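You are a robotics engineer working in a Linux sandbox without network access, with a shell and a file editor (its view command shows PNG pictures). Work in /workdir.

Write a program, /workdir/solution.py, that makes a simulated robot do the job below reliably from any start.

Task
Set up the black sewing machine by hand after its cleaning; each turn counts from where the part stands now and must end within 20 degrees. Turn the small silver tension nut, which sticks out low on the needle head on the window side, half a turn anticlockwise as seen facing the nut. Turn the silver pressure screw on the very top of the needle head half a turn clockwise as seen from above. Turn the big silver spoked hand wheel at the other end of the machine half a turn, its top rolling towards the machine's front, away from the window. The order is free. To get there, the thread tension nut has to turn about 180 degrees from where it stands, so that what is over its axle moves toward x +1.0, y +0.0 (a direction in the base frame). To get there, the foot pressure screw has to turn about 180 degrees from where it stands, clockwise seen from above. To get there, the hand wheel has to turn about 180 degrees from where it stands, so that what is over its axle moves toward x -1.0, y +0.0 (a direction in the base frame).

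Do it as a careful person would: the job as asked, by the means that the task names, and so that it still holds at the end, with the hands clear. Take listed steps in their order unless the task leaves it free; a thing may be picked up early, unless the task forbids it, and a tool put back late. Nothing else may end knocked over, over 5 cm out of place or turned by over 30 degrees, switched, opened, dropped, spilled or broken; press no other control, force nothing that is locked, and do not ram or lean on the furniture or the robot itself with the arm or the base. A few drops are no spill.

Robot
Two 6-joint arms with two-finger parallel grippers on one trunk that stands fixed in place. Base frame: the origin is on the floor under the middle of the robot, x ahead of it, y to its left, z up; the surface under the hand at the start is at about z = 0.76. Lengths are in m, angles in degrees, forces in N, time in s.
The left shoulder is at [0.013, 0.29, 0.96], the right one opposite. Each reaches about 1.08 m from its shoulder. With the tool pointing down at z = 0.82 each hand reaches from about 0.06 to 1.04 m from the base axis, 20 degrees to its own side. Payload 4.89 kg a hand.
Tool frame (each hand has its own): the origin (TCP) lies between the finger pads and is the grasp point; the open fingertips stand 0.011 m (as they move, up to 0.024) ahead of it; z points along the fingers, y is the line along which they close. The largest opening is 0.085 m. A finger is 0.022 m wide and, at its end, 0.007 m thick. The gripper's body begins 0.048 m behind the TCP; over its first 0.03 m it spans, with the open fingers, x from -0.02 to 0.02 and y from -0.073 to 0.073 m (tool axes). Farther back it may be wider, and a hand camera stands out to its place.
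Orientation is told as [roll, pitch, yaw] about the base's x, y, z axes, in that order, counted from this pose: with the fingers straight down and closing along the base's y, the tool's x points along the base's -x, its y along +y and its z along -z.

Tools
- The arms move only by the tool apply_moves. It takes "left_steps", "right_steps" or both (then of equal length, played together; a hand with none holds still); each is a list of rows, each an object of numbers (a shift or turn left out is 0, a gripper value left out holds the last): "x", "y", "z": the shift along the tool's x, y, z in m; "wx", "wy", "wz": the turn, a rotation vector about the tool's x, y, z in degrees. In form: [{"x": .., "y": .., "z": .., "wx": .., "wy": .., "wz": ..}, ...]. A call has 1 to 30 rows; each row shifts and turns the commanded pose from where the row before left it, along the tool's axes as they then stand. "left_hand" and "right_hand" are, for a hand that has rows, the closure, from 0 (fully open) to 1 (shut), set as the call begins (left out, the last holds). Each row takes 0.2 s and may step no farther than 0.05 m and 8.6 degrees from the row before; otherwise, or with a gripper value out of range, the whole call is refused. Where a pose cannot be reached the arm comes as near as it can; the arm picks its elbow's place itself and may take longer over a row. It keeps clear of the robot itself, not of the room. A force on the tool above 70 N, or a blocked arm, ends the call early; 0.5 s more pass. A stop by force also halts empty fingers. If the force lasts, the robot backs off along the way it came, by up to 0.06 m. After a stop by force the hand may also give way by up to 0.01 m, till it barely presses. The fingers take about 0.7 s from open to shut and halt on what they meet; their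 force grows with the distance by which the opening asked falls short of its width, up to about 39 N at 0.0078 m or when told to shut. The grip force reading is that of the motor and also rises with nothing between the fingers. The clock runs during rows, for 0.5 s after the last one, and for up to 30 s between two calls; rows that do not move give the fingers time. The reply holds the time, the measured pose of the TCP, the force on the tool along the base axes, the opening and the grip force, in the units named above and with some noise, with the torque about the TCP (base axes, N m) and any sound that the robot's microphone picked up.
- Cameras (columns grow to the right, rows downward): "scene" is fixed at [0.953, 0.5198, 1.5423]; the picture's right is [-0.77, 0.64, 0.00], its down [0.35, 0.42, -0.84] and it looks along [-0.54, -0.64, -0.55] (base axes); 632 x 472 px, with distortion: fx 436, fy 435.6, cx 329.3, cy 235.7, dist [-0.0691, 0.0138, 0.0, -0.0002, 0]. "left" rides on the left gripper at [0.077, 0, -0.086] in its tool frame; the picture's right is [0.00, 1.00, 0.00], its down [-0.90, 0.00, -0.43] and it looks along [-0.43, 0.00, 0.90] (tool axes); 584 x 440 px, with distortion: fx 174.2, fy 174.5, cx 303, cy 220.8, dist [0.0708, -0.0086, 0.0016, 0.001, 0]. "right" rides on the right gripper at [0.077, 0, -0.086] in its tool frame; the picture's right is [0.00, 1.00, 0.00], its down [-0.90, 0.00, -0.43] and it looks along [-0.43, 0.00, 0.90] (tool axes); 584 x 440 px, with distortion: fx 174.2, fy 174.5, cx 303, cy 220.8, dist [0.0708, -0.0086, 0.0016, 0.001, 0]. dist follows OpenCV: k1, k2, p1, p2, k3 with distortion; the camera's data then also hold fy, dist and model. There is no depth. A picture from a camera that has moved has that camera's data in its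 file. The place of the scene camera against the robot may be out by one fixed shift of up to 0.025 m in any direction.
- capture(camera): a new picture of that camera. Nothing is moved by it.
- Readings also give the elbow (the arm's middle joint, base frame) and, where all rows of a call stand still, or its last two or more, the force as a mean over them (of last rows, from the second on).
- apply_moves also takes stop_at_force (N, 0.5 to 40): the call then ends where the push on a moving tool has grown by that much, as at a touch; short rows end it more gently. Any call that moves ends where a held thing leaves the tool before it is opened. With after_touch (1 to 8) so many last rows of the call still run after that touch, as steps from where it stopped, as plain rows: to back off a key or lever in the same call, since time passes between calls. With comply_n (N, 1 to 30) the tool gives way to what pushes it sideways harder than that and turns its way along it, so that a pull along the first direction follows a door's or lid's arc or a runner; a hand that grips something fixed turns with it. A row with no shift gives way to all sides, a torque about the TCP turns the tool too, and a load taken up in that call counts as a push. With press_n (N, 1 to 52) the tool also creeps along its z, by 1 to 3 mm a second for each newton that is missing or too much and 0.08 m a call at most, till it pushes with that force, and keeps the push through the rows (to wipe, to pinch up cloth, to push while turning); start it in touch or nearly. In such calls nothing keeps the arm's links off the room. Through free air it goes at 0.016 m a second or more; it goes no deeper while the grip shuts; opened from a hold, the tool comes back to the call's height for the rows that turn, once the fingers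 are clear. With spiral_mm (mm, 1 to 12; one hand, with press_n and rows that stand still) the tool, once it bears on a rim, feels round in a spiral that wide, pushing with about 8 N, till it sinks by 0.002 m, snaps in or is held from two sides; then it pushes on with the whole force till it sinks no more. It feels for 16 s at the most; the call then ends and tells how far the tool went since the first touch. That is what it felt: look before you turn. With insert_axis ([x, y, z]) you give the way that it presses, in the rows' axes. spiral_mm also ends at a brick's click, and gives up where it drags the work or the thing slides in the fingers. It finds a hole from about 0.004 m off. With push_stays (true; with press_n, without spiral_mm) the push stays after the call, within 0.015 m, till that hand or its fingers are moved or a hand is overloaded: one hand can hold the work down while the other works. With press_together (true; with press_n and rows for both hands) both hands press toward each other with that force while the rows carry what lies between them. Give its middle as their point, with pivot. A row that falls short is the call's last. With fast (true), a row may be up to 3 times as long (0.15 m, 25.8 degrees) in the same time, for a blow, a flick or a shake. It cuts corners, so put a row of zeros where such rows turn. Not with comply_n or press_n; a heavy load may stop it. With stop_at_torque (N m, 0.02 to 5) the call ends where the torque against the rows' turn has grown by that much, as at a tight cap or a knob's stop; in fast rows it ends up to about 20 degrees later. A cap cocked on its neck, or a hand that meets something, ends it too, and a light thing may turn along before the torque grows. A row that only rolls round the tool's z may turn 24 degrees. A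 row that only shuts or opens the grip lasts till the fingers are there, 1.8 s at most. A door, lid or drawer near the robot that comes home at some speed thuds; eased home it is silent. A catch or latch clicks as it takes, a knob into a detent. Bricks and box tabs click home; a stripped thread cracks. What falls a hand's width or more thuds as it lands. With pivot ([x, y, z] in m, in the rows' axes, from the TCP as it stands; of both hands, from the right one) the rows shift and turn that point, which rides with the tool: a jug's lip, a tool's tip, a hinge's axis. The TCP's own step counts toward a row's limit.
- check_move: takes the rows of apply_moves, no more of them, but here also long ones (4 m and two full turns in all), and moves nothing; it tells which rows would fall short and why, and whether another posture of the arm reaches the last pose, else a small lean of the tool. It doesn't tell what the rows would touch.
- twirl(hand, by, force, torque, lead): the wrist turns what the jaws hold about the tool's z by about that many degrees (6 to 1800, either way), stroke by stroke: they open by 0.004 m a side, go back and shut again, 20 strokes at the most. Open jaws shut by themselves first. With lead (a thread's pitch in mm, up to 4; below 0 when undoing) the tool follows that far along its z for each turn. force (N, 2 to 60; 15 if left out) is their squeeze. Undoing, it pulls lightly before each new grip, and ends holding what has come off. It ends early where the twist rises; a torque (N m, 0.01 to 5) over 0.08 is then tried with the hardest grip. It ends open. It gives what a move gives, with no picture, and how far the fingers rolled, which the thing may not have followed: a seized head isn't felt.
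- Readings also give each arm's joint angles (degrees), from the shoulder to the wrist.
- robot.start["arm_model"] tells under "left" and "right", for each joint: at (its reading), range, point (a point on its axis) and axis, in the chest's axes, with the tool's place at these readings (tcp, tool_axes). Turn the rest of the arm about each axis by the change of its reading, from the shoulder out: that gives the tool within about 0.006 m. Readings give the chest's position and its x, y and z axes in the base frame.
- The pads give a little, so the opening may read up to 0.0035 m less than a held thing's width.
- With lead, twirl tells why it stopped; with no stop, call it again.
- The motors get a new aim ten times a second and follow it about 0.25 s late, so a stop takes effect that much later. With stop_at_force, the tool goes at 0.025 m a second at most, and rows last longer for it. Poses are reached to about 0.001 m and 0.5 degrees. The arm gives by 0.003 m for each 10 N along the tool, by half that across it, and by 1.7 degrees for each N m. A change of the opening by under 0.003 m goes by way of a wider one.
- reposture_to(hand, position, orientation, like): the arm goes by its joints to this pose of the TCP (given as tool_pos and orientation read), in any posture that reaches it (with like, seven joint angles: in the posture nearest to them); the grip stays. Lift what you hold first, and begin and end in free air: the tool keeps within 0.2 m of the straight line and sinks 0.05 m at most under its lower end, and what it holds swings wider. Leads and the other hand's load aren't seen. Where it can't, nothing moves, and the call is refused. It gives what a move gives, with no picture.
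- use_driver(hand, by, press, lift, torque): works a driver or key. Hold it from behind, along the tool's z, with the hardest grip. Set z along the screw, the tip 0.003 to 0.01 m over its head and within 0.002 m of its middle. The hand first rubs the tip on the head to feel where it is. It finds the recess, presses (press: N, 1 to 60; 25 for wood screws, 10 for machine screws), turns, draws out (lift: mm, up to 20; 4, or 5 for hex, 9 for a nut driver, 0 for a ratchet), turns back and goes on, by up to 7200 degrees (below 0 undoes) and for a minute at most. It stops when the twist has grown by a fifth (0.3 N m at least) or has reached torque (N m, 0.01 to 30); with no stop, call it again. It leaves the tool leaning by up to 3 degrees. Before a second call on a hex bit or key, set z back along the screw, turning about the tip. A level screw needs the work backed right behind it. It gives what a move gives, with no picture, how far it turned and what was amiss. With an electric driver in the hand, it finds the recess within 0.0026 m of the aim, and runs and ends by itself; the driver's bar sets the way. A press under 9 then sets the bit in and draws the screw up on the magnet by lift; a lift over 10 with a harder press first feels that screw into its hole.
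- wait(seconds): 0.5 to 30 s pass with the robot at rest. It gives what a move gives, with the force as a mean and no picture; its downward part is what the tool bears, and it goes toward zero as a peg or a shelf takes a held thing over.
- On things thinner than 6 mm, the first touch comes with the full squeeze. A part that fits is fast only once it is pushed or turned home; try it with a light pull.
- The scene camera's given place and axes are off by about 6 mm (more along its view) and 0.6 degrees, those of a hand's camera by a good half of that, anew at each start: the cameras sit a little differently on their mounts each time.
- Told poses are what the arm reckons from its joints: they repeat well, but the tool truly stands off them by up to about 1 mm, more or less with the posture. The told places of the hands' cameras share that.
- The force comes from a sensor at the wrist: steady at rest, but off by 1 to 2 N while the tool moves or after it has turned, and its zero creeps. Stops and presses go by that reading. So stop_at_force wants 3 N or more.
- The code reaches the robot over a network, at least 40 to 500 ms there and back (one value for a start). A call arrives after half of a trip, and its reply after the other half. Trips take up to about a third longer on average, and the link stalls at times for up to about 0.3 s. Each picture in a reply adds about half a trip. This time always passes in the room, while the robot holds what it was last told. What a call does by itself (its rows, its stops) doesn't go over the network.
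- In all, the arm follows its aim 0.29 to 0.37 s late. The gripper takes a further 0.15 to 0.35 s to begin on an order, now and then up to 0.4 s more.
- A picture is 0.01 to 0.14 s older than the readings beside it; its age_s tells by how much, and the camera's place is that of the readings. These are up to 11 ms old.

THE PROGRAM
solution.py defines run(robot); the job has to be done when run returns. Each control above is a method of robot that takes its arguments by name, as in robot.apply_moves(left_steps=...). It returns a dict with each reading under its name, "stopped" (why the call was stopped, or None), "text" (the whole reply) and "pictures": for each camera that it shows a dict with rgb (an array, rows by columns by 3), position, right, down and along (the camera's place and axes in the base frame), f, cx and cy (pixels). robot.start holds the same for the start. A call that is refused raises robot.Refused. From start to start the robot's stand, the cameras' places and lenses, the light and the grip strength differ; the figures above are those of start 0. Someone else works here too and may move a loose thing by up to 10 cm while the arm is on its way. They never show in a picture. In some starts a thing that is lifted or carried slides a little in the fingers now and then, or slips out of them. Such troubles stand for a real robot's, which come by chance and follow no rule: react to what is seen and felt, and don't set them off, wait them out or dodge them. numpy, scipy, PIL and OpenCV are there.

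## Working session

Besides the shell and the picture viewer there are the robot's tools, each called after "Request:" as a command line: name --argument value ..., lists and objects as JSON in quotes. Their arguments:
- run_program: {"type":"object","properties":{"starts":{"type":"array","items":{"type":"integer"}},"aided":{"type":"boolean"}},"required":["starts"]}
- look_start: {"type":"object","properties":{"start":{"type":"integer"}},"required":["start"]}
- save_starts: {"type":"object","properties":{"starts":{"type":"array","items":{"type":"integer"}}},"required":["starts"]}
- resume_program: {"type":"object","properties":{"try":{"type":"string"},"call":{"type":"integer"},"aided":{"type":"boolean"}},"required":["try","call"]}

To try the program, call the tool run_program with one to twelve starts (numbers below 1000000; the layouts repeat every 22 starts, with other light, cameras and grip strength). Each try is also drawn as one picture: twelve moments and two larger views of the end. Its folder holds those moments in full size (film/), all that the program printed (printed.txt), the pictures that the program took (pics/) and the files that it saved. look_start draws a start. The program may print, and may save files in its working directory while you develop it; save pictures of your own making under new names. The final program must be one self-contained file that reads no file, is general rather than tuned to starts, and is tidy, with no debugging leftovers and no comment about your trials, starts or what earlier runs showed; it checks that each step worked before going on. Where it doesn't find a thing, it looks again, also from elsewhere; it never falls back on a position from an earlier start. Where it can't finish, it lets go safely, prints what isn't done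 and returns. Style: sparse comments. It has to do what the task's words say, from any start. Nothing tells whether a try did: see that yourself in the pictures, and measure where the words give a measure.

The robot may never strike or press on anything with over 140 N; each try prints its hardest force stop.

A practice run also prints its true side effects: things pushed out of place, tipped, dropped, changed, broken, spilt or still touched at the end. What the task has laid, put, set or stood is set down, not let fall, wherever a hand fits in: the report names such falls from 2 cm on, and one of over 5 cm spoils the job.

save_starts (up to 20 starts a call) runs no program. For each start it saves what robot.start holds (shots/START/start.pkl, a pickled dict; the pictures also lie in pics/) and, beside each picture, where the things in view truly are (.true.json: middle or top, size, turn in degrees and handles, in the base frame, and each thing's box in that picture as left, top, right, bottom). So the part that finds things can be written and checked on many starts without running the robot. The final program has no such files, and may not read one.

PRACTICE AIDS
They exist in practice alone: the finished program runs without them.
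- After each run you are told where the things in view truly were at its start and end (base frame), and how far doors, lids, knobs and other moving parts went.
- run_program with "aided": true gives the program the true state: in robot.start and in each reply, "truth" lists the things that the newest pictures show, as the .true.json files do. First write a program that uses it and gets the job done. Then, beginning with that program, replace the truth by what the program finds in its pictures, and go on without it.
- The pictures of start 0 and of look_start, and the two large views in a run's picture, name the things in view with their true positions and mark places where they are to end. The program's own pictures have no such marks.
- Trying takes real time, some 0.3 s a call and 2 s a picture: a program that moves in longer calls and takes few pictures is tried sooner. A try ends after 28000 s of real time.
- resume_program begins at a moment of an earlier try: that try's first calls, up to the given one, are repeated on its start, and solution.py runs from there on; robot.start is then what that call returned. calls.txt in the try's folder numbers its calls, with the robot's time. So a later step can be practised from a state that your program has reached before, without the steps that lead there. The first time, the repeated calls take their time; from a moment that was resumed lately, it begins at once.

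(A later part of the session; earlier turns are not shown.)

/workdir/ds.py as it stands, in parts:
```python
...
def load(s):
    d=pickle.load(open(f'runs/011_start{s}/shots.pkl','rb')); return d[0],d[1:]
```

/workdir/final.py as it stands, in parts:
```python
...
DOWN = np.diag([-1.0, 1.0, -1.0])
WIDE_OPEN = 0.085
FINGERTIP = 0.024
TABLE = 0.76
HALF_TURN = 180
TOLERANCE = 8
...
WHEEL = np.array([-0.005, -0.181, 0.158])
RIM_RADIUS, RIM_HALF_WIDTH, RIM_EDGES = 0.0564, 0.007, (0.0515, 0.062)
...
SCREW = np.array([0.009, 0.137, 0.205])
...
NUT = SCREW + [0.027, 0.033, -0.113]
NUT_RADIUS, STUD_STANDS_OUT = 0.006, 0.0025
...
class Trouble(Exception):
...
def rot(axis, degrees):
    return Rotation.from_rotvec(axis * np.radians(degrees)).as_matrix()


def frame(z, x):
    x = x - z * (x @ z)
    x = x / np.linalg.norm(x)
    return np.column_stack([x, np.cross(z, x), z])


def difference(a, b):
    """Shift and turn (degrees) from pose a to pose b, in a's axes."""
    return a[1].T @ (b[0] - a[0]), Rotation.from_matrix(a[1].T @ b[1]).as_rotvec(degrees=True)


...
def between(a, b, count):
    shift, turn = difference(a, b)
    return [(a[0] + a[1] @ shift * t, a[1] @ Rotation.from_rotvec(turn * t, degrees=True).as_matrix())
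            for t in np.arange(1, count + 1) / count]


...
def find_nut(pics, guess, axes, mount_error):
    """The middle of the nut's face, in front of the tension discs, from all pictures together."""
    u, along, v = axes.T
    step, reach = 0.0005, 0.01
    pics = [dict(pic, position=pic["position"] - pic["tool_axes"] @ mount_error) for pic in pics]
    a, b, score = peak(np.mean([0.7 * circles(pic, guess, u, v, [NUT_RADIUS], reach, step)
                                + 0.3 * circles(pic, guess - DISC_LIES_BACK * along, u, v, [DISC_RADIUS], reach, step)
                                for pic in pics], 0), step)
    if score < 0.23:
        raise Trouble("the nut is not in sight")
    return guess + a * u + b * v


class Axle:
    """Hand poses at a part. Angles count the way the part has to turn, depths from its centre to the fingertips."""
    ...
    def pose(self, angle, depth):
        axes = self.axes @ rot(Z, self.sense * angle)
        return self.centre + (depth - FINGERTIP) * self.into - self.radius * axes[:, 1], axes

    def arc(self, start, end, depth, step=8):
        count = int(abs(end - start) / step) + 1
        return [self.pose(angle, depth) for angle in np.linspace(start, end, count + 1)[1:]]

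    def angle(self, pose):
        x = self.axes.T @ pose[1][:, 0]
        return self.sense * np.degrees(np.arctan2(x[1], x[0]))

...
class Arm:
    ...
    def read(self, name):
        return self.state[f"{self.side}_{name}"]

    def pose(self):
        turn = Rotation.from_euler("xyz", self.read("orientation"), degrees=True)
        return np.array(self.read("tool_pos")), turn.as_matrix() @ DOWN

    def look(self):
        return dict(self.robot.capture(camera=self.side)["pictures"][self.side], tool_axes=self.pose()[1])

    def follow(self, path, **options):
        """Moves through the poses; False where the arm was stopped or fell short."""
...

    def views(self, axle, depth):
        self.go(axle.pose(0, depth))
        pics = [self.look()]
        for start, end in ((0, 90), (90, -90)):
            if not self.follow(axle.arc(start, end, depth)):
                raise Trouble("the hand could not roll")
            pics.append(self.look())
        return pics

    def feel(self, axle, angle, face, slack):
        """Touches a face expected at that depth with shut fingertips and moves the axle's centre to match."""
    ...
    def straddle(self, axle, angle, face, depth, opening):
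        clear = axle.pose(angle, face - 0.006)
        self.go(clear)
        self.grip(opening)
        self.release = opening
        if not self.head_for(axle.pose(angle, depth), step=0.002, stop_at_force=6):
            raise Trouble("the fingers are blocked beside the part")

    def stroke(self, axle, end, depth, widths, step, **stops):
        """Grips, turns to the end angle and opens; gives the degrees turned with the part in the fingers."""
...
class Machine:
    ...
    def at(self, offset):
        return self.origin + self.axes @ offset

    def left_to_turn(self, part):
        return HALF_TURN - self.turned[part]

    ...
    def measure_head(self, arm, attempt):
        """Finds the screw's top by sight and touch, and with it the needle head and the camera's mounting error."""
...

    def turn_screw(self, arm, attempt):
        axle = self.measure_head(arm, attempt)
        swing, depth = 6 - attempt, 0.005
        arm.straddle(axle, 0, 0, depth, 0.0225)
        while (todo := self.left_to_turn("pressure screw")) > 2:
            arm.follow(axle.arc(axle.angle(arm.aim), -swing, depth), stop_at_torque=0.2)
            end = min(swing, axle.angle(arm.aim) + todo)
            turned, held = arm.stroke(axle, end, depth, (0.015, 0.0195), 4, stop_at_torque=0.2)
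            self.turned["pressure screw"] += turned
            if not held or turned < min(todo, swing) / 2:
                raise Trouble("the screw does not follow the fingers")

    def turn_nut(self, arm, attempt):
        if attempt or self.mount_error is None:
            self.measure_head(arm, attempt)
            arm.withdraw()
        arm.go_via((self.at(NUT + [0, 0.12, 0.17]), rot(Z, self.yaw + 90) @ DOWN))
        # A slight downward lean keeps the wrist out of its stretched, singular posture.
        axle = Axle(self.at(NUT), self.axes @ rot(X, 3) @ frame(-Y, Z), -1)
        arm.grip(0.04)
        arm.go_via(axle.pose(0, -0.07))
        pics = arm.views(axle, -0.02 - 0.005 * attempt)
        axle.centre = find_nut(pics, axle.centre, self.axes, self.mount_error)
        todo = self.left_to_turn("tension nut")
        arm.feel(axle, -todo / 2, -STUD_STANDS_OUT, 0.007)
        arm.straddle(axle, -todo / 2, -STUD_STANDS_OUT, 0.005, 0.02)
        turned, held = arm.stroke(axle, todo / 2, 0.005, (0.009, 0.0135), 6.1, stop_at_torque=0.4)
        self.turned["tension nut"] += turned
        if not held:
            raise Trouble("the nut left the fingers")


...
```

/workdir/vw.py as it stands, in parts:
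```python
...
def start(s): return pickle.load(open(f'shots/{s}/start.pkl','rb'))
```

```bash
cd /workdir && cat > kin.py <<'E'
import pickle, numpy as np, final as F
from final import *
D=pickle.load(open('shots/0/start.pkl','rb'))
IDX=[0,1,3,4,5,6]
class K:
    def __init__(s,side):
        m=D['arm_model'][side]; s.at=np.array(m['at'])[IDX]; s.rg=np.array(m['range'])[IDX]
        s.pt=np.array(m['point'])[IDX]+[0,0,0.96]; s.ax=np.array(m['axis'])[IDX]; s.ax/=np.linalg.norm(s.ax,axis=1)[:,None]
        s.tcp=np.array(m['tcp'])+[0,0,0.96]; s.R0=np.array(m['tool_axes']).T
        s.R0=Rotation.from_matrix(s.R0).as_matrix()
        s.q=s.at.copy(); s.log=[]
    def fk(s,q):
        R=np.eye(3); t=np.zeros(3); P=[];A=[]
        for p,a,d in zip(s.pt,s.ax,q-s.at):
            P.append(R@p+t); A.append(R@a)
            r=rot(a,d); t=t+R@(p-r@p); R=R@r
        return (R@s.tcp+t,R@s.R0),np.array(P),np.array(A)
    def step(s,pose):
        for _ in range(30):
            (p,R),P,A=s.fk(s.q)
            e=np.hstack([pose[0]-p,Rotation.from_matrix(pose[1]@R.T).as_rotvec()*0.2])
            if np.linalg.norm(e)<2e-5: break
            J=np.vstack([np.cross(A,p-P).T,A.T*0.2])
            s.q=s.q+np.degrees(np.linalg.solve(J.T@J+1e-7*np.eye(6),J.T@e)).clip(-5,5)
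        s.log.append((s.q.copy(),np.linalg.norm(e),P[3,2]))
    def go(s,pose):
        a=s.fk(s.q)[0]; sh,tu=difference(a,pose)
        for p in between(a,pose,int(max(np.linalg.norm(sh)/0.02,np.linalg.norm(tu)/4))+1): s.step(p)
    def path(s,ps):
        for p in ps: s.go(p)
    def report(s):
        Q=np.array([l[0] for l in s.log]); e=max(l[1] for l in s.log); z=min(l[2] for l in s.log); s.log=[]
        mar=np.minimum(Q.min(0)-s.rg[:,0],s.rg[:,1]-Q.max(0))
        return f"margin {mar.min():5.0f} (J{mar.argmin()}) J7 {Q[:,5].min():4.0f}..{Q[:,5].max():4.0f} |J6|min {abs(Q[:,4]).min():4.0f} J5 {Q[:,3].min():4.0f}..{Q[:,3].max():4.0f} wz {z:.2f} e {e*1e3:.0f}"
def wheel(o,yaw,start):
    k=K('right'); A=rot(Z,yaw); at=lambda v:o+A@v
    k.go((at(WHEEL+[0.05,0,0.22]),A@DOWN)); k.go((at(WHEEL+[0,-0.08,0.16]),rot(Z,yaw-90)@DOWN))
    ax=Axle(at(WHEEL),frame(A[:,1],Z),-1); k.go(ax.pose(0,-0.043)); k.path(ax.arc(0,90,-0.043)+ax.arc(90,-90,-0.043))
    k.go(ax.pose(start/2,-0.043)); ax.radius=RIM_RADIUS; k.go(ax.pose(start,-0.026)); k.go(ax.pose(start,0.006)); k.path(ax.arc(start,start+180,0.006))
    return k.report()
def nut(o,yaw,lo,hi,lean=3):
    k=K('left'); A=rot(Z,yaw); at=lambda v:o+A@v
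    k.go((at(SCREW+[0,0,0.13]),A@DOWN)); k.go((at(NUT+[0,0.12,0.17]),rot(Z,yaw+90)@DOWN))
    ax=Axle(at(NUT),A@rot(X,lean)@frame(-Y,Z),-1); k.go(ax.pose(0,-0.07)); k.go(ax.pose(0,-0.02)); k.path(ax.arc(0,hi,-0.02)+ax.arc(hi,lo,-0.02))
    k.go(ax.pose(lo,0.005)); k.path(ax.arc(lo,hi,0.005))
    return k.report()
if __name__=='__main__':
    for wx in (0.6,0.65,0.7,0.75):
        for wy in (-0.153,-0.203,-0.253,-0.303,-0.353,-0.403):
            o=np.array([wx,wy,0.978])-WHEEL
            print(wx,wy,'W',wheel(o,0,-90),'| N',nut(o,0,-90,90))
E
time python3 kin.py
```

```text
0.6 -0.153 W margin    55 (J2) J7  -90..  96 |J6|min   14 J5   32..  98 wz 1.02 e 0 | N margin    63 (J2) J7  -82.. 100 |J6|min   17 J5   49.. 101 wz 1.02 e 0
0.6 -0.203 W margin    56 (J2) J7  -90..  90 |J6|min   19 J5   31..  94 wz 1.02 e 0 | N margin    61 (J2) J7  -79.. 104 |J6|min   13 J5   51.. 104 wz 1.02 e 0
0.6 -0.253 W margin    57 (J2) J7  -90..  90 |J6|min   24 J5   31..  92 wz 1.02 e 0 | N margin    59 (J2) J7  -73.. 112 |J6|min    8 J5   55.. 109 wz 1.02 e 0
0.6 -0.303 W margin    59 (J2) J7  -90..  90 |J6|min   29 J5   30..  91 wz 1.02 e 0 | N margin    32 (J5) J7  -58.. 143 |J6|min    4 J5   62.. 116 wz 0.99 e 0
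0.6 -0.353 W margin    62 (J2) J7  -90..  90 |J6|min   33 J5   28..  91 wz 1.02 e 0 | N margin   -47 (J5) J7    5.. 222 |J6|min    3 J5   67.. 196 wz 0.86 e 0
0.6 -0.403 W margin    66 (J2) J7  -90..  90 |J6|min   37 J5   27..  91 wz 1.02 e 0 | N margin   -73 (J5) J7   21.. 248 |J6|min    3 J5   67.. 218 wz 0.83 e 0
0.65 -0.153 W margin    44 (J2) J7  -90..  95 |J6|min   12 J5   28..  98 wz 1.02 e 0 | N margin    61 (J2) J7  -81.. 101 |J6|min   16 J5   44..  99 wz 1.02 e 0
0.65 -0.203 W margin    48 (J2) J7  -90..  90 |J6|min   17 J5   28..  94 wz 1.02 e 0 | N margin    57 (J2) J7  -78.. 105 |J6|min   12 J5   47.. 103 wz 1.02 e 0
0.65 -0.253 W margin    52 (J2) J7  -90..  90 |J6|min   22 J5   27..  91 wz 1.02 e 0 | N margin    51 (J2) J7  -72.. 114 |J6|min    7 J5   51.. 107 wz 1.02 e 0
0.65 -0.303 W margin    54 (J2) J7  -90..  90 |J6|min   26 J5   26..  90 wz 1.02 e 0 | N margin    30 (J5) J7  -55.. 145 |J6|min    4 J5   59.. 114 wz 0.98 e 0
0.65 -0.353 W margin    56 (J2) J7  -90..  90 |J6|min   31 J5   24..  90 wz 1.02 e 0 | N margin   -45 (J5) J7    4.. 220 |J6|min    3 J5   67.. 188 wz 0.86 e 0
0.65 -0.403 W margin    57 (J2) J7  -90..  90 |J6|min   35 J5   22..  89 wz 1.02 e 0 | N margin   -72 (J5) J7   21.. 247 |J6|min    3 J5   67.. 210 wz 0.83 e 0
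0.7 -0.153 W margin    27 (J2) J7  -90..  95 |J6|min   11 J5   24..  97 wz 1.02 e 0 | N margin    50 (J2) J7  -80.. 101 |J6|min   15 J5   40..  97 wz 1.02 e 0
0.7 -0.203 W margin    34 (J2) J7  -90..  90 |J6|min   16 J5   23..  93 wz 1.02 e 0 | N margin    45 (J2) J7  -77.. 106 |J6|min   11 J5   43.. 100 wz 1.02 e 0
0.7 -0.253 W margin    39 (J2) J7  -90..  90 |J6|min   20 J5   22..  90 wz 1.02 e 0 | N margin    38 (J2) J7  -70.. 116 |J6|min    7 J5   47.. 105 wz 1.02 e 0
0.7 -0.303 W margin    42 (J2) J7  -90..  90 |J6|min   24 J5   21..  88 wz 1.02 e 0 | N margin    27 (J5) J7  -53.. 148 |J6|min    4 J5   55.. 111 wz 0.98 e 0
0.7 -0.353 W margin    44 (J2) J7  -90..  90 |J6|min   28 J5   20..  88 wz 1.02 e 0 | N margin   -42 (J5) J7    4.. 217 |J6|min    3 J5   64.. 180 wz 0.86 e 0
0.7 -0.403 W margin    45 (J2) J7  -90..  90 |J6|min   32 J5   17..  87 wz 1.02 e 0 | N margin   -70 (J5) J7   21.. 245 |J6|min    3 J5   53.. 202 wz 0.84 e 122
0.75 -0.153 W margin   -83 (J2) J7  -90..  94 |J6|min   11 J5  -53..  75 wz 1.02 e 42 | N margin    36 (J2) J7  -79.. 102 |J6|min   14 J5   34..  94 wz 1.02 e 0
0.75 -0.203 W margin     5 (J2) J7  -90..  90 |J6|min   15 J5   18..  90 wz 1.02 e 0 | N margin    29 (J2) J7  -76.. 107 |J6|min   10 J5   37..  97 wz 1.02 e 0
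0.75 -0.253 W margin    17 (J2) J7  -90..  90 |J6|min   19 J5   17..  87 wz 1.02 e 0 | N margin    17 (J2) J7  -69.. 118 |J6|min    6 J5   42.. 102 wz 1.01 e 0
0.75 -0.303 W margin    23 (J2) J7  -90..  90 |J6|min   23 J5   15..  85 wz 1.02 e 0 | N margin    -1 (J2) J7  -51.. 149 |J6|min    3 J5   51.. 107 wz 0.98 e 123
0.75 -0.353 W margin    26 (J2) J7  -90..  90 |J6|min   26 J5   13..  84 wz 1.02 e 0 | N margin   -81 (J2) J7    4.. 215 |J6|min    3 J5   -3..  96 wz 0.87 e 93
0.75 -0.403 W margin    27 (J2) J7  -90..  90 |J6|min   30 J5   11..  84 wz 1.02 e 0 | N margin   -81 (J2) J7   20.. 243 |J6|min    3 J5   41.. 133 wz 0.84 e 83
real	0m5.044s
user	0m5.077s
sys	0m0.062s
```

```bash
cd /workdir && cp final.py final_v1.py && python3 - <<'E'
s=open('final.py').read()
def rep(a,b):
    global s
    assert s.count(a)==1,a
    s=s.replace(a,b)
rep('''    def views(self, axle, depth):
        self.go(axle.pose(0, depth))
        pics = [self.look()]
        for start, end in ((0, 90), (90, -90)):
''','''    def roll_room(self, axle):
        """Degrees that the wrist can still roll the way the part has to turn."""
        model = self.robot.start["arm_model"][self.side]
        sense = np.sign(axle.sense * np.dot(model["axis"][-1], model["tool_axes"][2]))
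        return max(sense * (limit - self.read("joint angles")[-1]) for limit in model["range"][-1]) - 5

    def views(self, axle, depth):
        self.go(axle.pose(0, depth))
        pics = [self.look()]
        far = min(90, self.roll_room(axle))
        for start, end in ((0, far), (far, -90)):
''')
rep('''    def turn_screw(self, arm, attempt):
        axle = self.measure_head(arm, attempt)
        swing, depth = 6 - attempt, 0.005
        arm.straddle(axle, 0, 0, depth, 0.0225)
        while (todo := self.left_to_turn("pressure screw")) > 2:
            arm.follow(axle.arc(axle.angle(arm.aim), -swing, depth), stop_at_torque=0.2)
            end = min(swing, axle.angle(arm.aim) + todo)
            turned, held = arm.stroke(axle, end, depth, (0.015, 0.0195), 4, stop_at_torque=0.2)
            self.turned["pressure screw"] += turned
            if not held or turned < min(todo, swing) / 2:
                raise Trouble("the screw does not follow the fingers")
''','''    def ratchet(self, part, arm, axle, swing, widths, step, torque):
        """Turns a straddled part by as many strokes as the swing to either side and the wrist's range call for."""
        while (todo := self.left_to_turn(part)) > 2:
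            arm.follow(axle.arc(axle.angle(arm.aim), -swing, GRIP_DEPTH), stop_at_torque=torque)
            end = min(swing, axle.angle(arm.aim) + min(todo, arm.roll_room(axle)))
            turned, held = arm.stroke(axle, end, GRIP_DEPTH, widths, step, stop_at_torque=torque)
            self.turned[part] += turned
            if not held or turned < min(todo, swing) / 2:
                raise Trouble("the part does not follow the fingers")

    def turn_screw(self, arm, attempt):
        axle = self.measure_head(arm, attempt)
        arm.straddle(axle, 0, 0, GRIP_DEPTH, 0.0225)
        self.ratchet("pressure screw", arm, axle, swing=6 - attempt, widths=(0.015, 0.0195), step=4, torque=0.2)
''')
rep('''        todo = self.left_to_turn("tension nut")
        arm.feel(axle, -todo / 2, -STUD_STANDS_OUT, 0.007)
        arm.straddle(axle, -todo / 2, -STUD_STANDS_OUT, 0.005, 0.02)
        turned, held = arm.stroke(axle, todo / 2, 0.005, (0.009, 0.0135), 6.1, stop_at_torque=0.4)
        self.turned["tension nut"] += turned
        if not held:
            raise Trouble("the nut left the fingers")
''','''        arm.feel(axle, -90, -STUD_STANDS_OUT, 0.007)
        arm.straddle(axle, -90, -STUD_STANDS_OUT, GRIP_DEPTH, 0.02)
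        self.ratchet("tension nut", arm, axle, swing=90, widths=(0.009, 0.0135), step=6.1, torque=0.4)
''')
rep('''FINGERTIP = 0.024
''','''FINGERTIP = 0.024
GRIP_DEPTH = 0.005
''')
open('final.py','w').write(s)
E
cat > narrow.py <<'E'


_run2 = run
def run(robot):
    t0 = Machine.turn_nut
    def turn_nut(self, arm, attempt):
        r0 = Arm.roll_room
        def room(a, axle):
            true = r0(a, axle); fake = 25 - axle.angle(a.pose())
            print('room', round(true), 'faked', round(fake)); return fake
        Arm.roll_room = room
        try: t0(self, arm, attempt)
        finally: Arm.roll_room = r0
    Machine.turn_nut = turn_nut
    _run2(robot)
E
cat final.py devtail.py narrow.py > solution.py; diff final_v1.py final.py; awk 'length>120' final.py
```

```text
10a11
> GRIP_DEPTH = 0.005
285a287,292
>     def roll_room(self, axle):
>         """Degrees that the wrist can still roll the way the part has to turn."""
>         model = self.robot.start["arm_model"][self.side]
>         sense = np.sign(axle.sense * np.dot(model["axis"][-1], model["tool_axes"][2]))
>         return max(sense * (limit - self.read("joint angles")[-1]) for limit in model["range"][-1]) - 5
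> 
289c296,297
<         for start, end in ((0, 90), (90, -90)):
---
>         far = min(90, self.roll_room(axle))
>         for start, end in ((0, far), (far, -90)):
437a446,455
>     def ratchet(self, part, arm, axle, swing, widths, step, torque):
>         """Turns a straddled part by as many strokes as the swing to either side and the wrist's range call for."""
>         while (todo := self.left_to_turn(part)) > 2:
>             arm.follow(axle.arc(axle.angle(arm.aim), -swing, GRIP_DEPTH), stop_at_torque=torque)
>             end = min(swing, axle.angle(arm.aim) + min(todo, arm.roll_room(axle)))
>             turned, held = arm.stroke(axle, end, GRIP_DEPTH, widths, step, stop_at_torque=torque)
>             self.turned[part] += turned
>             if not held or turned < min(todo, swing) / 2:
>                 raise Trouble("the part does not follow the fingers")
> 
440,448c458,459
<         swing, depth = 6 - attempt, 0.005
<         arm.straddle(axle, 0, 0, depth, 0.0225)
<         while (todo := self.left_to_turn("pressure screw")) > 2:
<             arm.follow(axle.arc(axle.angle(arm.aim), -swing, depth), stop_at_torque=0.2)
<             end = min(swing, axle.angle(arm.aim) + todo)
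<             turned, held = arm.stroke(axle, end, depth, (0.015, 0.0195), 4, stop_at_torque=0.2)
<             self.turned["pressure screw"] += turned
<             if not held or turned < min(todo, swing) / 2:
<                 raise Trouble("the screw does not follow the fingers")
---
>         arm.straddle(axle, 0, 0, GRIP_DEPTH, 0.0225)
>         self.ratchet("pressure screw", arm, axle, swing=6 - attempt, widths=(0.015, 0.0195), step=4, torque=0.2)
461,467c472,474
<         todo = self.left_to_turn("tension nut")
<         arm.feel(axle, -todo / 2, -STUD_STANDS_OUT, 0.007)
<         arm.straddle(axle, -todo / 2, -STUD_STANDS_OUT, 0.005, 0.02)
<         turned, held = arm.stroke(axle, todo / 2, 0.005, (0.009, 0.0135), 6.1, stop_at_torque=0.4)
<         self.turned["tension nut"] += turned
<         if not held:
<             raise Trouble("the nut left the fingers")
---
>         arm.feel(axle, -90, -STUD_STANDS_OUT, 0.007)
>         arm.straddle(axle, -90, -STUD_STANDS_OUT, GRIP_DEPTH, 0.02)
>         self.ratchet("tension nut", arm, axle, swing=90, widths=(0.009, 0.0135), step=6.1, torque=0.4)
```

Request:
run_program --starts '[100,101,102]' --aided false

```text
start 100: the program ran to its end; ended at 226 s after 137 calls; force stops 0; side effects: none; picture: runs/018_start100/film.png
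truly, at the start (base frame, m): thread tension nut middle [0.691, 0.091, 0.912], turned to 0.0 degrees (shut 0.0, open 240.0); foot pressure screw middle [0.664, 0.061, 1.018], turned to 0.0 degrees (shut 0.0, open 240.0); hand wheel middle [0.65, -0.253, 0.978], turned to 0.0 degrees (shut 0.0, open 360.0); bobbin winder middle [0.632, -0.217, 1.026], slid to -0.0 (shut 0.0, open 0.006); winder spindle shaft middle [0.65, -0.23, 1.036], turned to 0.0 degrees (shut 0.0, open 360.0); red thread spool middle [0.651, -0.16, 1.033], turned -90.0 degrees; clutch knob middle [0.65, -0.268, 0.978], turned to 0.0 degrees (shut 0.0, open 70.0); needle bar middle [0.647, 0.06, 0.955], slid to 0.0 (shut -0.001, open 0.028); stitch length lever middle [0.599, -0.171, 0.908], slid to 0.027 (shut 0.0, open 0.041); presser foot lever middle [0.716, 0.057, 0.946], turned to 68.0 degrees (shut 0.0, open 70.0); sewing machine middle [0.663, -0.097, 0.913], turned to -0.0 degrees (shut 0.0, open 48.0)
truly, at the end (base frame, m): thread tension nut middle [0.691, 0.091, 0.912], turned to 175.0 degrees (shut 0.0, open 240.0); foot pressure screw middle [0.664, 0.061, 1.018], turned to 180.9 degrees (shut 0.0, open 240.0); hand wheel middle [0.65, -0.253, 0.978], turned to 178.8 degrees (shut 0.0, open 360.0); bobbin winder middle [0.632, -0.217, 1.026], slid to -0.0 (shut 0.0, open 0.006); winder spindle shaft middle [0.65, -0.23, 1.036], turned to -0.0 degrees (shut 0.0, open 360.0); red thread spool middle [0.651, -0.16, 1.033], turned -90.0 degrees; clutch knob middle [0.65, -0.268, 0.978], turned to 0.0 degrees (shut 0.0, open 70.0); stitch length lever middle [0.599, -0.171, 0.908], slid to 0.0267 (shut 0.0, open 0.041); take-up lever middle [0.673, 0.064, 0.949], slid to 0.0378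 (shut -0.001, open 0.04); needle bar middle [0.647, 0.06, 0.928], slid to 0.027 (shut -0.001, open 0.028); sewing machine middle [0.663, -0.097, 0.913], turned to -0.0 degrees (shut 0.0, open 48.0); presser foot lever middle [0.716, 0.057, 0.946], turned to 67.4 degrees (shut 0.0, open 70.0)
truly, parts that move: thread tension nut turns from 0 (shut) to 240 (open) degrees: 0 at the start, 0 to 175 on the way, 175 at the end; foot pressure screw turns from 0 (shut) to 240 (open) degrees: 0 at the start, 0 to 180.9 on the way, 180.9 at the end; hand wheel turns from 0 (shut) to 360 (open) degrees: 0 at the start, -0.2 to 178.9 on the way, 178.8 at the end; bobbin winder slides from 0 (shut) to 6 (open) mm: -0 at the start, -0 to -0 on the way, -0 at the end; winder spindle shaft turns from 0 (shut) to 360 (open) degrees: 0 at the start, 0 to 0 on the way, -0 at the end; clutch knob turns from 0 (shut) to 70 (open) degrees: 0 at the start, 0 to 0 on the way, 0 at the end; needle bar slides from -1 (shut) to 28 (open) mm: 0 at the start, 0 to 27 on the way, 27 at the end; stitch length lever slides from 0 (shut) to 41 (open) mm: 27 at the start, 26.7 to 27 on the way, 26.7 at the end
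hand wheel: turned 179 degrees
pressure screw: turned 179 degrees
room 150 faked 25
room 234 faked 115
room 235 faked 115
tension nut: turned 180 degrees

start 101: the program ran to its end; ended at 252 s after 141 calls; force stops 0; side effects: none; picture: runs/018_start101/film.png
truly, at the start (base frame, m): thread tension nut middle [0.741, 0.041, 0.912], turned to 0.0 degrees (shut 0.0, open 240.0); foot pressure screw middle [0.714, 0.011, 1.018], turned to 0.0 degrees (shut 0.0, open 240.0); hand wheel middle [0.7, -0.303, 0.978], turned to 0.0 degrees (shut 0.0, open 360.0); bobbin winder middle [0.682, -0.267, 1.026], slid to -0.0 (shut 0.0, open 0.006); winder spindle shaft middle [0.7, -0.28, 1.036], turned to 0.0 degrees (shut 0.0, open 360.0); red thread spool middle [0.701, -0.21, 1.033], turned -90.0 degrees; clutch knob middle [0.7, -0.318, 0.978], turned to 0.0 degrees (shut 0.0, open 70.0); stitch length lever middle [0.649, -0.221, 0.908], slid to 0.027 (shut 0.0, open 0.041)
truly, at the end (base frame, m): thread tension nut middle [0.741, 0.041, 0.912], turned to 189.5 degrees (shut 0.0, open 240.0); foot pressure screw middle [0.714, 0.011, 1.018], turned to 180.4 degrees (shut 0.0, open 240.0); hand wheel middle [0.7, -0.303, 0.978], turned to 178.4 degrees (shut 0.0, open 360.0); bobbin winder middle [0.682, -0.267, 1.026], slid to -0.0 (shut 0.0, open 0.006); red thread spool middle [0.701, -0.21, 1.033], turned -90.0 degrees; winder spindle shaft middle [0.7, -0.28, 1.036], turned to 0.0 degrees (shut 0.0, open 360.0); stitch length lever middle [0.649, -0.221, 0.908], slid to 0.0267 (shut 0.0, open 0.041)
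truly, parts that move: thread tension nut turns from 0 (shut) to 240 (open) degrees: 0 at the start, 0 to 189.6 on the way, 189.5 at the end; foot pressure screw turns from 0 (shut) to 240 (open) degrees: 0 at the start, 0 to 180.4 on the way, 180.4 at the end; hand wheel turns from 0 (shut) to 360 (open) degrees: 0 at the start, -0.6 to 178.4 on the way, 178.4 at the end; bobbin winder slides from 0 (shut) to 6 (open) mm: -0 at the start, -0 to -0 on the way, -0 at the end; winder spindle shaft turns from 0 (shut) to 360 (open) degrees: 0 at the start, 0 to 0 on the way, 0 at the end; clutch knob turns from 0 (shut) to 70 (open) degrees: 0 at the start, 0 to 0 on the way, 0 at the end; stitch length lever slides from 0 (shut) to 41 (open) mm: 27 at the start, 26.7 to 27 on the way, 26.7 at the end; sewing machine turns from 0 (shut) to 48 (open) degrees: -0 at the start, -0 to -0 on the way, -0 at the end
hand wheel: turned 178 degrees
pressure screw: turned 180 degrees
room 128 faked 25
room 202 faked 115
room 195 faked 115
tension nut: turned 180 degrees

start 102: the program ran to its end; ended at 254 s after 137 calls; force stops 0; side effects: none; picture: runs/018_start102/film.png
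truly, at the start (base frame, m): foot pressure screw middle [0.714, 0.061, 1.018], turned to 0.0 degrees (shut 0.0, open 240.0); hand wheel middle [0.7, -0.253, 0.978], turned to 0.0 degrees (shut 0.0, open 360.0)
truly, at the end (base frame, m): thread tension nut middle [0.741, 0.091, 0.912], turned to 174.8 degrees (shut 0.0, open 240.0); foot pressure screw middle [0.714, 0.061, 1.018], turned to 179.6 degrees (shut 0.0, open 240.0); hand wheel middle [0.7, -0.253, 0.978], turned to 180.3 degrees (shut 0.0, open 360.0)
truly, parts that move: foot pressure screw turns from 0 (shut) to 240 (open) degrees: 0 at the start, 0 to 179.6 on the way, 179.6 at the end; hand wheel turns from 0 (shut) to 360 (open) degrees: 0 at the start, 0 to 180.3 on the way, 180.3 at the end; winder spindle shaft turns from 0 (shut) to 360 (open) degrees: 0 at the start, 0 to 0 on the way, 0 at the end; bobbin winder slides from 0 (shut) to 6 (open) mm: -0 at the start, -0 to -0 on the way, -0 at the end; clutch knob turns from 0 (shut) to 70 (open) degrees: 0 at the start, 0 to 0 on the way, 0 at the end; stitch length lever slides from 0 (shut) to 41 (open) mm: 27 at the start, 26.7 to 27 on the way, 26.7 at the end; sewing machine turns from 0 (shut) to 48 (open) degrees: -0 at the start, -0 to -0 on the way, -0 at the end; accessory box lid turns from 0 (shut) to 125 (open) degrees: -0 at the start, -0 to -0 on the way, -0 at the end
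hand wheel: turned 180 degrees
pressure screw: turned 179 degrees
room 150 faked 25
room 235 faked 115
room 236 faked 115
tension nut: turned 180 degrees
```

```bash
cd /workdir && for s in 101 102; do echo == $s; tail -n 27 runs/018_start$s/log.txt | cut -c1-230; done
```

```text
== 101
 197.7 l 1 [0.7407 0.1644 1.0835] e [-0.6  0.1  0.9] [ 0.   0.2 -0.1] J [10, 32, 0, 58, 89, 90, 100] F [0.1, 0.4, -0.6] T [-0.06, 0.05, 0.02] w 0.04 {'t_hand': 0.53} 
 200.8 l 11 [0.741  0.1384 0.9176] e [-0.3  0.2  0.1] [ 0.2 -0.1  0.4] J [-8, 47, 0, 79, 59, 8, 23] F [3.2, 0.8, -1.9] T [-0.31, 0.03, -0.36] w 0.04 {} 
 202.0 l 2 [0.7405 0.0878 0.9153] e [-0.8 -0.5  0.4] [ 0.2 -0.   0.1] J [-4, 46, 0, 84, 82, 5, 42] F [3.4, 1.3, -2.5] T [-0.38, 0.04, -0.38] w 0.04 {} 
 203.9 l 4 [0.7405 0.0884 0.9157] e [-0.8  0.1  0.8] [-0.2  0.   0.1] J [-4, 46, 0, 83, 78, 5, 63] F [2.6, 1.5, -2.0] T [-0.3, 0.05, -0.26] w 0.04 {} 
 207.9 l 15 [0.7407 0.0882 0.9155] e [-0.6 -0.1  0.6] [ 0.  -0.1  0.1] J [-4, 46, 0, 83, 79, 5, -51] F [3.2, -1.3, -2.6] T [-0.39, -0.06, -0.43] w 0.04 {} 
   find_nut [0.7417 0.0443 0.9134]
 209.1 l 1 [0.7408 0.0825 0.9163] e [-0.9 -0.3  0.8] [-0.1 -0.  -0. ] J [-3, 46, 0, 84, 82, 4, -48] F [3.0, -0.5, -2.4] T [-0.39, -0.07, -0.41] w 0.04 {} 
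 210.7 l 1 [0.7408 0.0825 0.9163] e [-0.9 -0.3  0.8] [-0.1 -0.  -0. ] J [-3, 46, 0, 84, 82, 4, -48] F [2.8, -0.6, -2.2] T [-0.35, -0.07, -0.37] w 0.0 {'t_hand': 1.0} 
 213.1 l 10 [0.7413 0.0716 0.9155] e [-0.4  7.8  1. ] [ 0.  -0.   0.1] J [-2, 46, 0, 86, 96, 4, -37] F [0.5, 0.8, 0.6] T [-0.02, 0.02, -0.05] w 0.0 {'_force': 4} FAIL stopped in row 9 (left hand): the force on the tool changed by 
 214.1 l 1 [0.741  0.0829 0.916 ] e [-0.7  0.1  0.5] [-0.1 -0.   0.1] J [-3, 46, 0, 84, 83, 4, -47] F [0.6, -0.5, -0.7] T [-0.09, 0.0, -0.07] w 0.0 {} 
   feel [0.7417 0.0452 0.9135] [0.     0.8242 0.0432]
 215.1 l 1 [0.741  0.0776 0.9163] e [-0.7 -0.   1.1] [-0.1 -0.1 -0. ] J [-3, 46, 0, 85, 87, 4, -44] F [0.5, -0.1, -0.1] T [-0.03, 0.01, -0.07] w 0.0 {} 
 216.7 l 1 [0.7409 0.0776 0.9163] e [-0.8 -0.   1.1] [-0.1 -0.1 -0. ] J [-3, 46, 0, 85, 87, 4, -44] F [0.3, -0.1, 0.0] T [0.0, 0.0, -0.06] w 0.0202 {'t_hand': 0.76} 
 218.9 l 7 [0.7412 0.0644 0.9154] e [-0.5  0.3  0.9] [-0.1 -0.1 -0.1] J [-2, 47, 0, 87, 102, 3, -32] F [-0.3, 0.3, -0.3] T [-0.04, 0.02, 0.02] w 0.0202 {'_force': 6} 
 219.9 l 1 [0.7412 0.0646 0.9154] e [-0.5  0.5  0.9] [-0.1 -0.1 -0.1] J [-2, 47, 0, 87, 102, 3, -32] F [-0.2, -0.3, -0.2] T [-0.03, 0.01, 0.03] w 0.0202 {'torque': 0.4} 
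 221.3 l 1 [0.7402 0.064  0.9138] e [-1.5 -0.1 -0.7] [ 0.  -0.  -0.2] J [-2, 47, 0, 87, 102, 4, -32] F [-2.6, 0.2, 0.3] T [0.22, 0.02, -0.04] w 0.0112 {'t_hand': 1.0} 
 225.9 l 19 [0.7422 0.0639 0.9151] e [ 0.5 -0.2  0.6] [-0.2 -0.1  0.1] J [-2, 47, 0, 87, 105, 3, 86] F [3.4, 2.2, 1.0] T [0.2, 0.09, 0.09] w 0.0112 {'torque': 0.4} 
 227.2 l 1 [0.741  0.0643 0.9152] e [-0.7  0.2  0.7] [-0.2  0.   0.1] J [-2, 47, 0, 88, 105, 3, 86] F [-0.6, 2.4, 0.7] T [0.12, 0.1, 0.19] w 0.0194 {'t_hand': 0.76} 
 231.0 l 15 [0.7411 0.0639 0.9151] e [-0.6 -0.2  0.6] [-0.1  0.3  0.3] J [-2, 47, 0, 88, 110, 3, -25] F [0.2, -2.6, -0.3] T [-0.05, -0.11, -0.14] w 0.0194 {'torque': 0.4} 
 233.4 l 1 [0.7412 0.0642 0.9138] e [-0.5  0.1 -0.7] [0.1 0.4 0.3] J [-2, 47, 0, 88, 111, 3, -24] F [-0.3, -4.1, -4.6] T [0.14, -0.09, -0.16] w 0.0112 {'t_hand': 1.0} 
 236.4 l 11 [0.7413 0.0642 0.9144] e [-0.4  0.1 -0.1] [ 0.5  0.1 -0. ] J [-2, 47, 0, 88, 109, 4, 39] F [0.1, -0.7, -5.1] T [0.13, 0.07, -0.06] w 0.0112 {'torque': 0.4} 
 240.7 l 1 [0.7413 0.0642 0.9137] e [-0.4  0.1 -0.8] [ 0.1  0.2 -0. ] J [-2, 47, 0, 88, 107, 4, 37] F [0.2, 1.3, -0.2] T [-0.02, 0.07, 0.04] w 0.0205 {'t_hand': 0.76} 
 241.9 l 1 [0.7406 0.1038 0.9173] e [-1.1 -0.3  0.7] [0.1 0.1 0.1] J [-5, 46, 0, 81, 70, 6, 7] F [0.7, 1.0, -0.5] T [-0.07, 0.08, -0.05] w 0.0205 {} 
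 243.5 l 4 [0.7405 0.1385 0.9184] e [-0.8  0.3  0.9] [-0. -0. -0.] J [-8, 47, 0, 78, 55, 8, 20] F [0.3, 2.0, -0.1] T [-0.02, 0.11, 0.02] w 0.0205 {} 
 246.6 l 11 [0.7408 0.1643 1.0833] e [-0.5 -0.   0.7] [0.1 0.  0.1] J [10, 32, 0, 58, 90, 90, 100] F [-2.2, 1.9, 1.7] T [-0.24, -0.19, -0.02] w 0.0205 {} 
 248.8 l 1 [0.7407 0.1643 1.0833] e [-0.6 -0.   0.7] [0.2 0.1 0.1] J [10, 32, 0, 58, 89, 90, 100] F [-2.2, 1.8, 1.7] T [-0.22, -0.19, -0.01] w 0.0853 {'t_hand': 0.0} 
 252.0 l 12 [0.3704 0.1128 1.2665] e [-0.9 -0.6  1.2] [ 0.1 -0.1  0.2] J [27, -8, 0, 79, 71, 90, 27] F [-3.0, 0.7, 2.7] T [-0.1, -0.37, -0.01] w 0.0853 {} 
== 102
 199.9 l 1 [0.7424 0.2132 1.0815] e [ 0.1 -0.5 -0.7] [-0.1  0.  -0. ] J [6, 29, 0, 62, 91, 90, 96] F [1.7, -2.2, -0.3] T [0.27, 0.26, -0.05] w 0.04 {'t_hand': 0.53} 
 203.1 l 11 [0.7422 0.1873 0.9162] e [ 0.2 -0.3 -0.9] [-0.  -0.   0.2] J [-12, 48, 0, 75, 47, 13, 14] F [2.8, -1.5, -3.1] T [-0.51, 0.07, -0.42] w 0.04 {} 
 204.5 l 2 [0.7412 0.1374 0.9143] e [-0.4 -0.2 -0.2] [-0.  -0.1  0.1] J [-8, 48, 0, 77, 55, 9, 20] F [4.3, -1.0, -3.2] T [-0.54, 0.1, -0.61] w 0.04 {} 
 206.7 l 4 [0.7411 0.1375 0.914 ] e [-0.5 -0.1 -0.5] [-0.1  0.1  0.2] J [-8, 48, 0, 77, 54, 9, 44] F [2.9, -1.5, -3.7] T [-0.6, 0.09, -0.43] w 0.04 {} 
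 211.0 l 15 [0.7412 0.1375 0.9138] e [-0.4 -0.1 -0.7] [ 0.  -0.   0.1] J [-8, 48, 0, 77, 55, 9, -70] F [2.6, -0.1, -0.3] T [-0.11, 0.02, -0.4] w 0.04 {} 
   find_nut [0.7412 0.0937 0.9128]
 212.4 l 1 [0.7417 0.1322 0.9146] e [ 0.2  0.1 -0.2] [0.  0.1 0.1] J [-7, 48, 0, 77, 56, 8, -69] F [1.7, 0.5, 1.0] T [0.09, 0.0, -0.29] w 0.04 {} 
 214.1 l 1 [0.7417 0.1321 0.9146] e [ 0.2 -0.  -0.2] [-0.1  0.1  0.1] J [-7, 48, 0, 77, 56, 8, -69] F [1.7, 0.6, 0.8] T [0.07, 0.0, -0.28] w 0.0 {'t_hand': 1.0} 
 216.5 l 10 [0.7419 0.1207 0.914 ] e [0.5 7.5 0.2] [0.  0.1 0.1] J [-6, 48, 0, 78, 59, 7, -66] F [-0.3, 0.1, -0.8] T [-0.1, -0.01, 0.04] w 0.0 {'_force': 4} FAIL stopped in row 9 (left hand): the force on the tool changed by as mu
 217.6 l 1 [0.7411 0.1318 0.9149] e [-0.4 -0.3  0.1] [-0.1  0.1  0.2] J [-7, 48, 0, 77, 56, 8, -69] F [0.6, -0.6, -0.7] T [-0.1, 0.0, -0.1] w 0.0 {} 
   feel [0.7412 0.0942 0.9128] [0.0048 0.5472 0.0287]
 218.7 l 1 [0.7415 0.1266 0.9141] e [ 0.  -0.1 -0.4] [0.  0.1 0.1] J [-7, 48, 0, 78, 57, 8, -68] F [0.5, -0.2, -0.4] T [-0.05, 0.0, -0.07] w 0.0 {} 
 220.4 l 1 [0.7415 0.1266 0.9141] e [ 0.  -0.1 -0.4] [-0.1  0.1  0.1] J [-7, 48, 0, 78, 57, 8, -68] F [0.5, -0.4, -0.1] T [0.0, 0.0, -0.07] w 0.02 {'t_hand': 0.76} 
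 222.9 l 7 [0.7416 0.1129 0.9131] e [ 0.2 -0.3 -0.7] [-0.1  0.1  0.1] J [-6, 48, 0, 79, 62, 7, -65] F [0.1, -0.4, -0.4] T [-0.1, 0.01, -0.03] w 0.02 {'_force': 6} 
 224.0 l 1 [0.7415 0.1132 0.9131] e [ 0.1 -0.  -0.7] [-0.1  0.1  0.1] J [-6, 48, 0, 79, 62, 7, -65] F [-0.3, -0.1, -0.2] T [-0.02, -0.01, 0.04] w 0.02 {'torque': 0.4} 
 225.5 l 1 [0.7414 0.1132 0.9131] e [ 0.  -0.  -0.7] [-0.1  0.1  0.1] J [-6, 48, 0, 78, 61, 7, -65] F [0.1, 0.4, 0.4] T [0.02, 0.02, -0.02] w 0.0112 {'t_hand': 1.0} 
 230.2 l 19 [0.7408 0.1131 0.913 ] e [-0.6 -0.1 -0.8] [-0.1  0.2  0.1] J [-6, 48, 0, 78, 61, 7, 50] F [1.6, -1.5, -3.7] T [-0.69, 0.07, -0.25] w 0.0109 {'torque': 0.4} 
 232.1 l 1 [0.7411 0.1132 0.9131] e [-0.3 -0.  -0.7] [-0.1  0.2  0.1] J [-6, 48, 0, 78, 61, 7, 50] F [0.7, -2.2, -5.1] T [-0.74, 0.06, -0.08] w 0.0195 {'t_hand': 0.76} 
 236.0 l 15 [0.7415 0.1134 0.9134] e [ 0.1  0.2 -0.4] [-0.2  0.1  0. ] J [-6, 48, 0, 78, 60, 7, -66] F [-0.6, 3.3, 5.9] T [0.83, -0.07, 0.07] w 0.0195 {'torque': 0.4} 
 237.6 l 1 [0.7415 0.1134 0.9131] e [ 0.1  0.2 -0.7] [-0.2  0.1  0. ] J [-6, 48, 0, 78, 60, 7, -66] F [-1.0, 3.2, 5.5] T [0.78, -0.08, 0.09] w 0.0112 {'t_hand': 1.0} 
 240.7 l 11 [0.7412 0.1133 0.9129] e [-0.2  0.1 -0.9] [ 0.2 -0.1  0. ] J [-6, 47, 0, 79, 64, 7, 2] F [2.2, -1.7, -2.1] T [-0.38, 0.08, -0.39] w 0.0109 {'torque': 0.4} 
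 242.7 l 1 [0.7412 0.1133 0.9129] e [-0.2  0.1 -0.9] [ 0.2 -0.1  0. ] J [-6, 47, 0, 79, 64, 7, 2] F [2.6, -1.8, -2.5] T [-0.37, 0.07, -0.36] w 0.0195 {'t_hand': 0.76} 
 243.9 l 2 [0.7415 0.1534 0.9159] e [-0.2  0.3 -0. ] [ 0.2 -0.1  0.1] J [-9, 48, 0, 76, 53, 10, -7] F [1.7, -2.1, -2.8] T [-0.41, 0.06, -0.23] w 0.02 {} 
 245.6 l 4 [0.742  0.1876 0.9167] e [-0.   0.  -0.4] [-0.1  0.1  0. ] J [-12, 49, 0, 74, 46, 13, 13] F [2.2, -2.0, -3.3] T [-0.5, 0.06, -0.31] w 0.02 {} 
 248.8 l 11 [0.7428 0.2136 1.0822] e [ 0.5 -0.1  0. ] [-0.1 -0.1  0.3] J [6, 29, 0, 62, 91, 90, 96] F [0.3, -3.1, -1.8] T [0.45, 0.07, -0.03] w 0.02 {} 
 250.5 l 1 [0.7427 0.2137 1.0818] e [ 0.4  0.  -0.4] [-0.   0.   0.2] J [6, 29, 0, 62, 91, 90, 96] F [0.7, -3.2, -1.8] T [0.47, 0.12, -0.05] w 0.0853 {'t_hand': 0.0} 
 253.8 l 12 [0.3681 0.123  1.2949] e [ 0.2 -0.3  0.2] [-0.1 -0.1  0.1] J [26, -7, 0, 74, 67, 90, 26] F [-2.2, 1.5, 0.3] T [-0.14, -0.32, 0.05] w 0.0853 {} 
```

```bash
cd /workdir && tail -n 18 runs/018_start101/calls.txt; cat > solution.py <<'E'
def run(robot):
    s = robot.start
    print(s['text'][:900])
E
```

```text
124 213.1 s apply_moves
125 214.1 s apply_moves
126 215.1 s apply_moves
127 216.7 s apply_moves
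128 218.9 s apply_moves
129 219.9 s apply_moves
130 221.3 s apply_moves
131 225.9 s apply_moves
132 227.2 s apply_moves
133 231.0 s apply_moves
134 233.4 s apply_moves
135 236.4 s apply_moves
136 240.7 s apply_moves
137 241.9 s apply_moves
138 243.5 s apply_moves
139 246.6 s apply_moves
140 248.8 s apply_moves
141 252.0 s apply_moves
```

Request:
resume_program --try "runs/018_start101" --call 135

```text
start 101: the program ran to its end; ended at 236 s after 0 calls; force stops 0; side effects: tension nut is still touched; picture: runs/019_start101/film.png
truly, at the start (base frame, m): thread tension nut middle [0.741, 0.041, 0.912], turned to 0.0 degrees (shut 0.0, open 240.0); foot pressure screw middle [0.714, 0.011, 1.018], turned to 0.0 degrees (shut 0.0, open 240.0); hand wheel middle [0.7, -0.303, 0.978], turned to 0.0 degrees (shut 0.0, open 360.0); bobbin winder middle [0.682, -0.267, 1.026], slid to -0.0 (shut 0.0, open 0.006); winder spindle shaft middle [0.7, -0.28, 1.036], turned to 0.0 degrees (shut 0.0, open 360.0); red thread spool middle [0.701, -0.21, 1.033], turned -90.0 degrees; clutch knob middle [0.7, -0.318, 0.978], turned to 0.0 degrees (shut 0.0, open 70.0); stitch length lever middle [0.649, -0.221, 0.908], slid to 0.027 (shut 0.0, open 0.041)
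truly, at the end (base frame, m): foot pressure screw middle [0.714, 0.011, 1.018], turned to 180.4 degrees (shut 0.0, open 240.0); hand wheel middle [0.7, -0.303, 0.978], turned to 178.4 degrees (shut 0.0, open 360.0); presser foot middle [0.712, 0.01, 0.902], slid to 0.0085 (shut 0.0, open 0.011); presser foot lever middle [0.766, 0.007, 0.946], turned to 67.4 degrees (shut 0.0, open 70.0); needle bar middle [0.697, 0.01, 0.928], slid to 0.027 (shut -0.001, open 0.028); slide plate middle [0.694, 0.063, 0.827], slid to 0.0 (shut 0.0, open 0.058); sewing machine middle [0.713, -0.147, 0.913], turned to -0.0 degrees (shut 0.0, open 48.0); sewing machine base middle [0.705, -0.126, 0.792], turned -90.0 degrees; stitch length lever middle [0.649, -0.221, 0.908], slid to 0.0267 (shut 0.0, open 0.041); red thread spool middle [0.701, -0.21, 1.033], turned -90.0 degrees; bed latch middle [0.604, -0.229, 0.83], turned to 0.0 degrees (shut 0.0, open 90.0); white bobbin middle [1.063, 0.088, 0.77], turned -90.0 degrees; blue bobbin middle [1.063, 0.037, 0.77], turned -90.0 degrees; bobbin winder middle [0.682, -0.267, 1.026], slid to -0.0 (shut 0.0, open 0.006); remote control middle [0.63, 0.37, 0.769], turned -84.0 degrees; black bobbin middle [1.063, -0.018, 0.77], turned -90.0 degrees
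truly, parts that move: thread tension nut turns from 0 (shut) to 240 (open) degrees: 0 at the start, 0 to 189.6 on the way, 189.6 at the end; foot pressure screw turns from 0 (shut) to 240 (open) degrees: 0 at the start, 0 to 180.4 on the way, 180.4 at the end; hand wheel turns from 0 (shut) to 360 (open) degrees: 0 at the start, -0.6 to 178.4 on the way, 178.4 at the end; bobbin winder slides from 0 (shut) to 6 (open) mm: -0 at the start, -0 to -0 on the way, -0 at the end; winder spindle shaft turns from 0 (shut) to 360 (open) degrees: 0 at the start, 0 to 0 on the way, 0 at the end; clutch knob turns from 0 (shut) to 70 (open) degrees: 0 at the start, 0 to 0 on the way, 0 at the end; stitch length lever slides from 0 (shut) to 41 (open) mm: 27 at the start, 26.7 to 27 on the way, 26.7 at the end; sewing machine turns from 0 (shut) to 48 (open) degrees: -0 at the start, -0 to -0 on the way, -0 at the end
t: 236.4
left_tool_pos: [0.7413, 0.0644, 0.9143]
left_orientation: [-81.8, 64.8, 7.4]
left_force: [0.1, -0.7, -5.1]
left_wrist_torque: [0.13, 0.07, -0.06]
left_grip_width: 0.0112
left_grip_force: 42.8
left_joint angles: [-1.7, 46.9, 0.0, 88.0, 108.7, 3.9, 38.7]
left_elbow: [0.3701, 0.4222, 1.25]
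right_tool_pos: [0.4141, -0.2315, 1.2649]
right_orientation: [0.0, 0.1, 0.0]
right_force: [0.6, -3.3, 4.0]
right_wrist_torque: [0.53, 0.31, 0.08]
right_grip_width: 0.0853
right_grip_force: 0.0
right_joint angles: [8.5, -12.3, 0.0, 82.7, 70.3, 90.0, 8.5]
right_elbow: [-0.0312, -0.427, 1.375]
left joints allow a turn about the tool's z of: [220.0, -150.0]
chest position: [0.0, 0.0, 0.96]
chest axes: [[1.0, 0.0, -0.0002], [0.0, 1.0, 0.0], [0.0002, 0.0, 1.0]]
```

```bash
cd /workdir && cat solution.py && cat > solution.py <<'E'
def run(robot):
    s = robot.start
    print(s['t'], s['left_grip_width'], s['left_joint angles'])
E
ls -la final.py final_v1.py
```

```text
def run(robot):
    s = robot.start
    print(s['text'][:900])
-rw-r--r-- 1 agent agent 21888 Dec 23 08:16 final.py
-rw-r--r-- 1 agent agent 21359 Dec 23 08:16 final_v1.py
```

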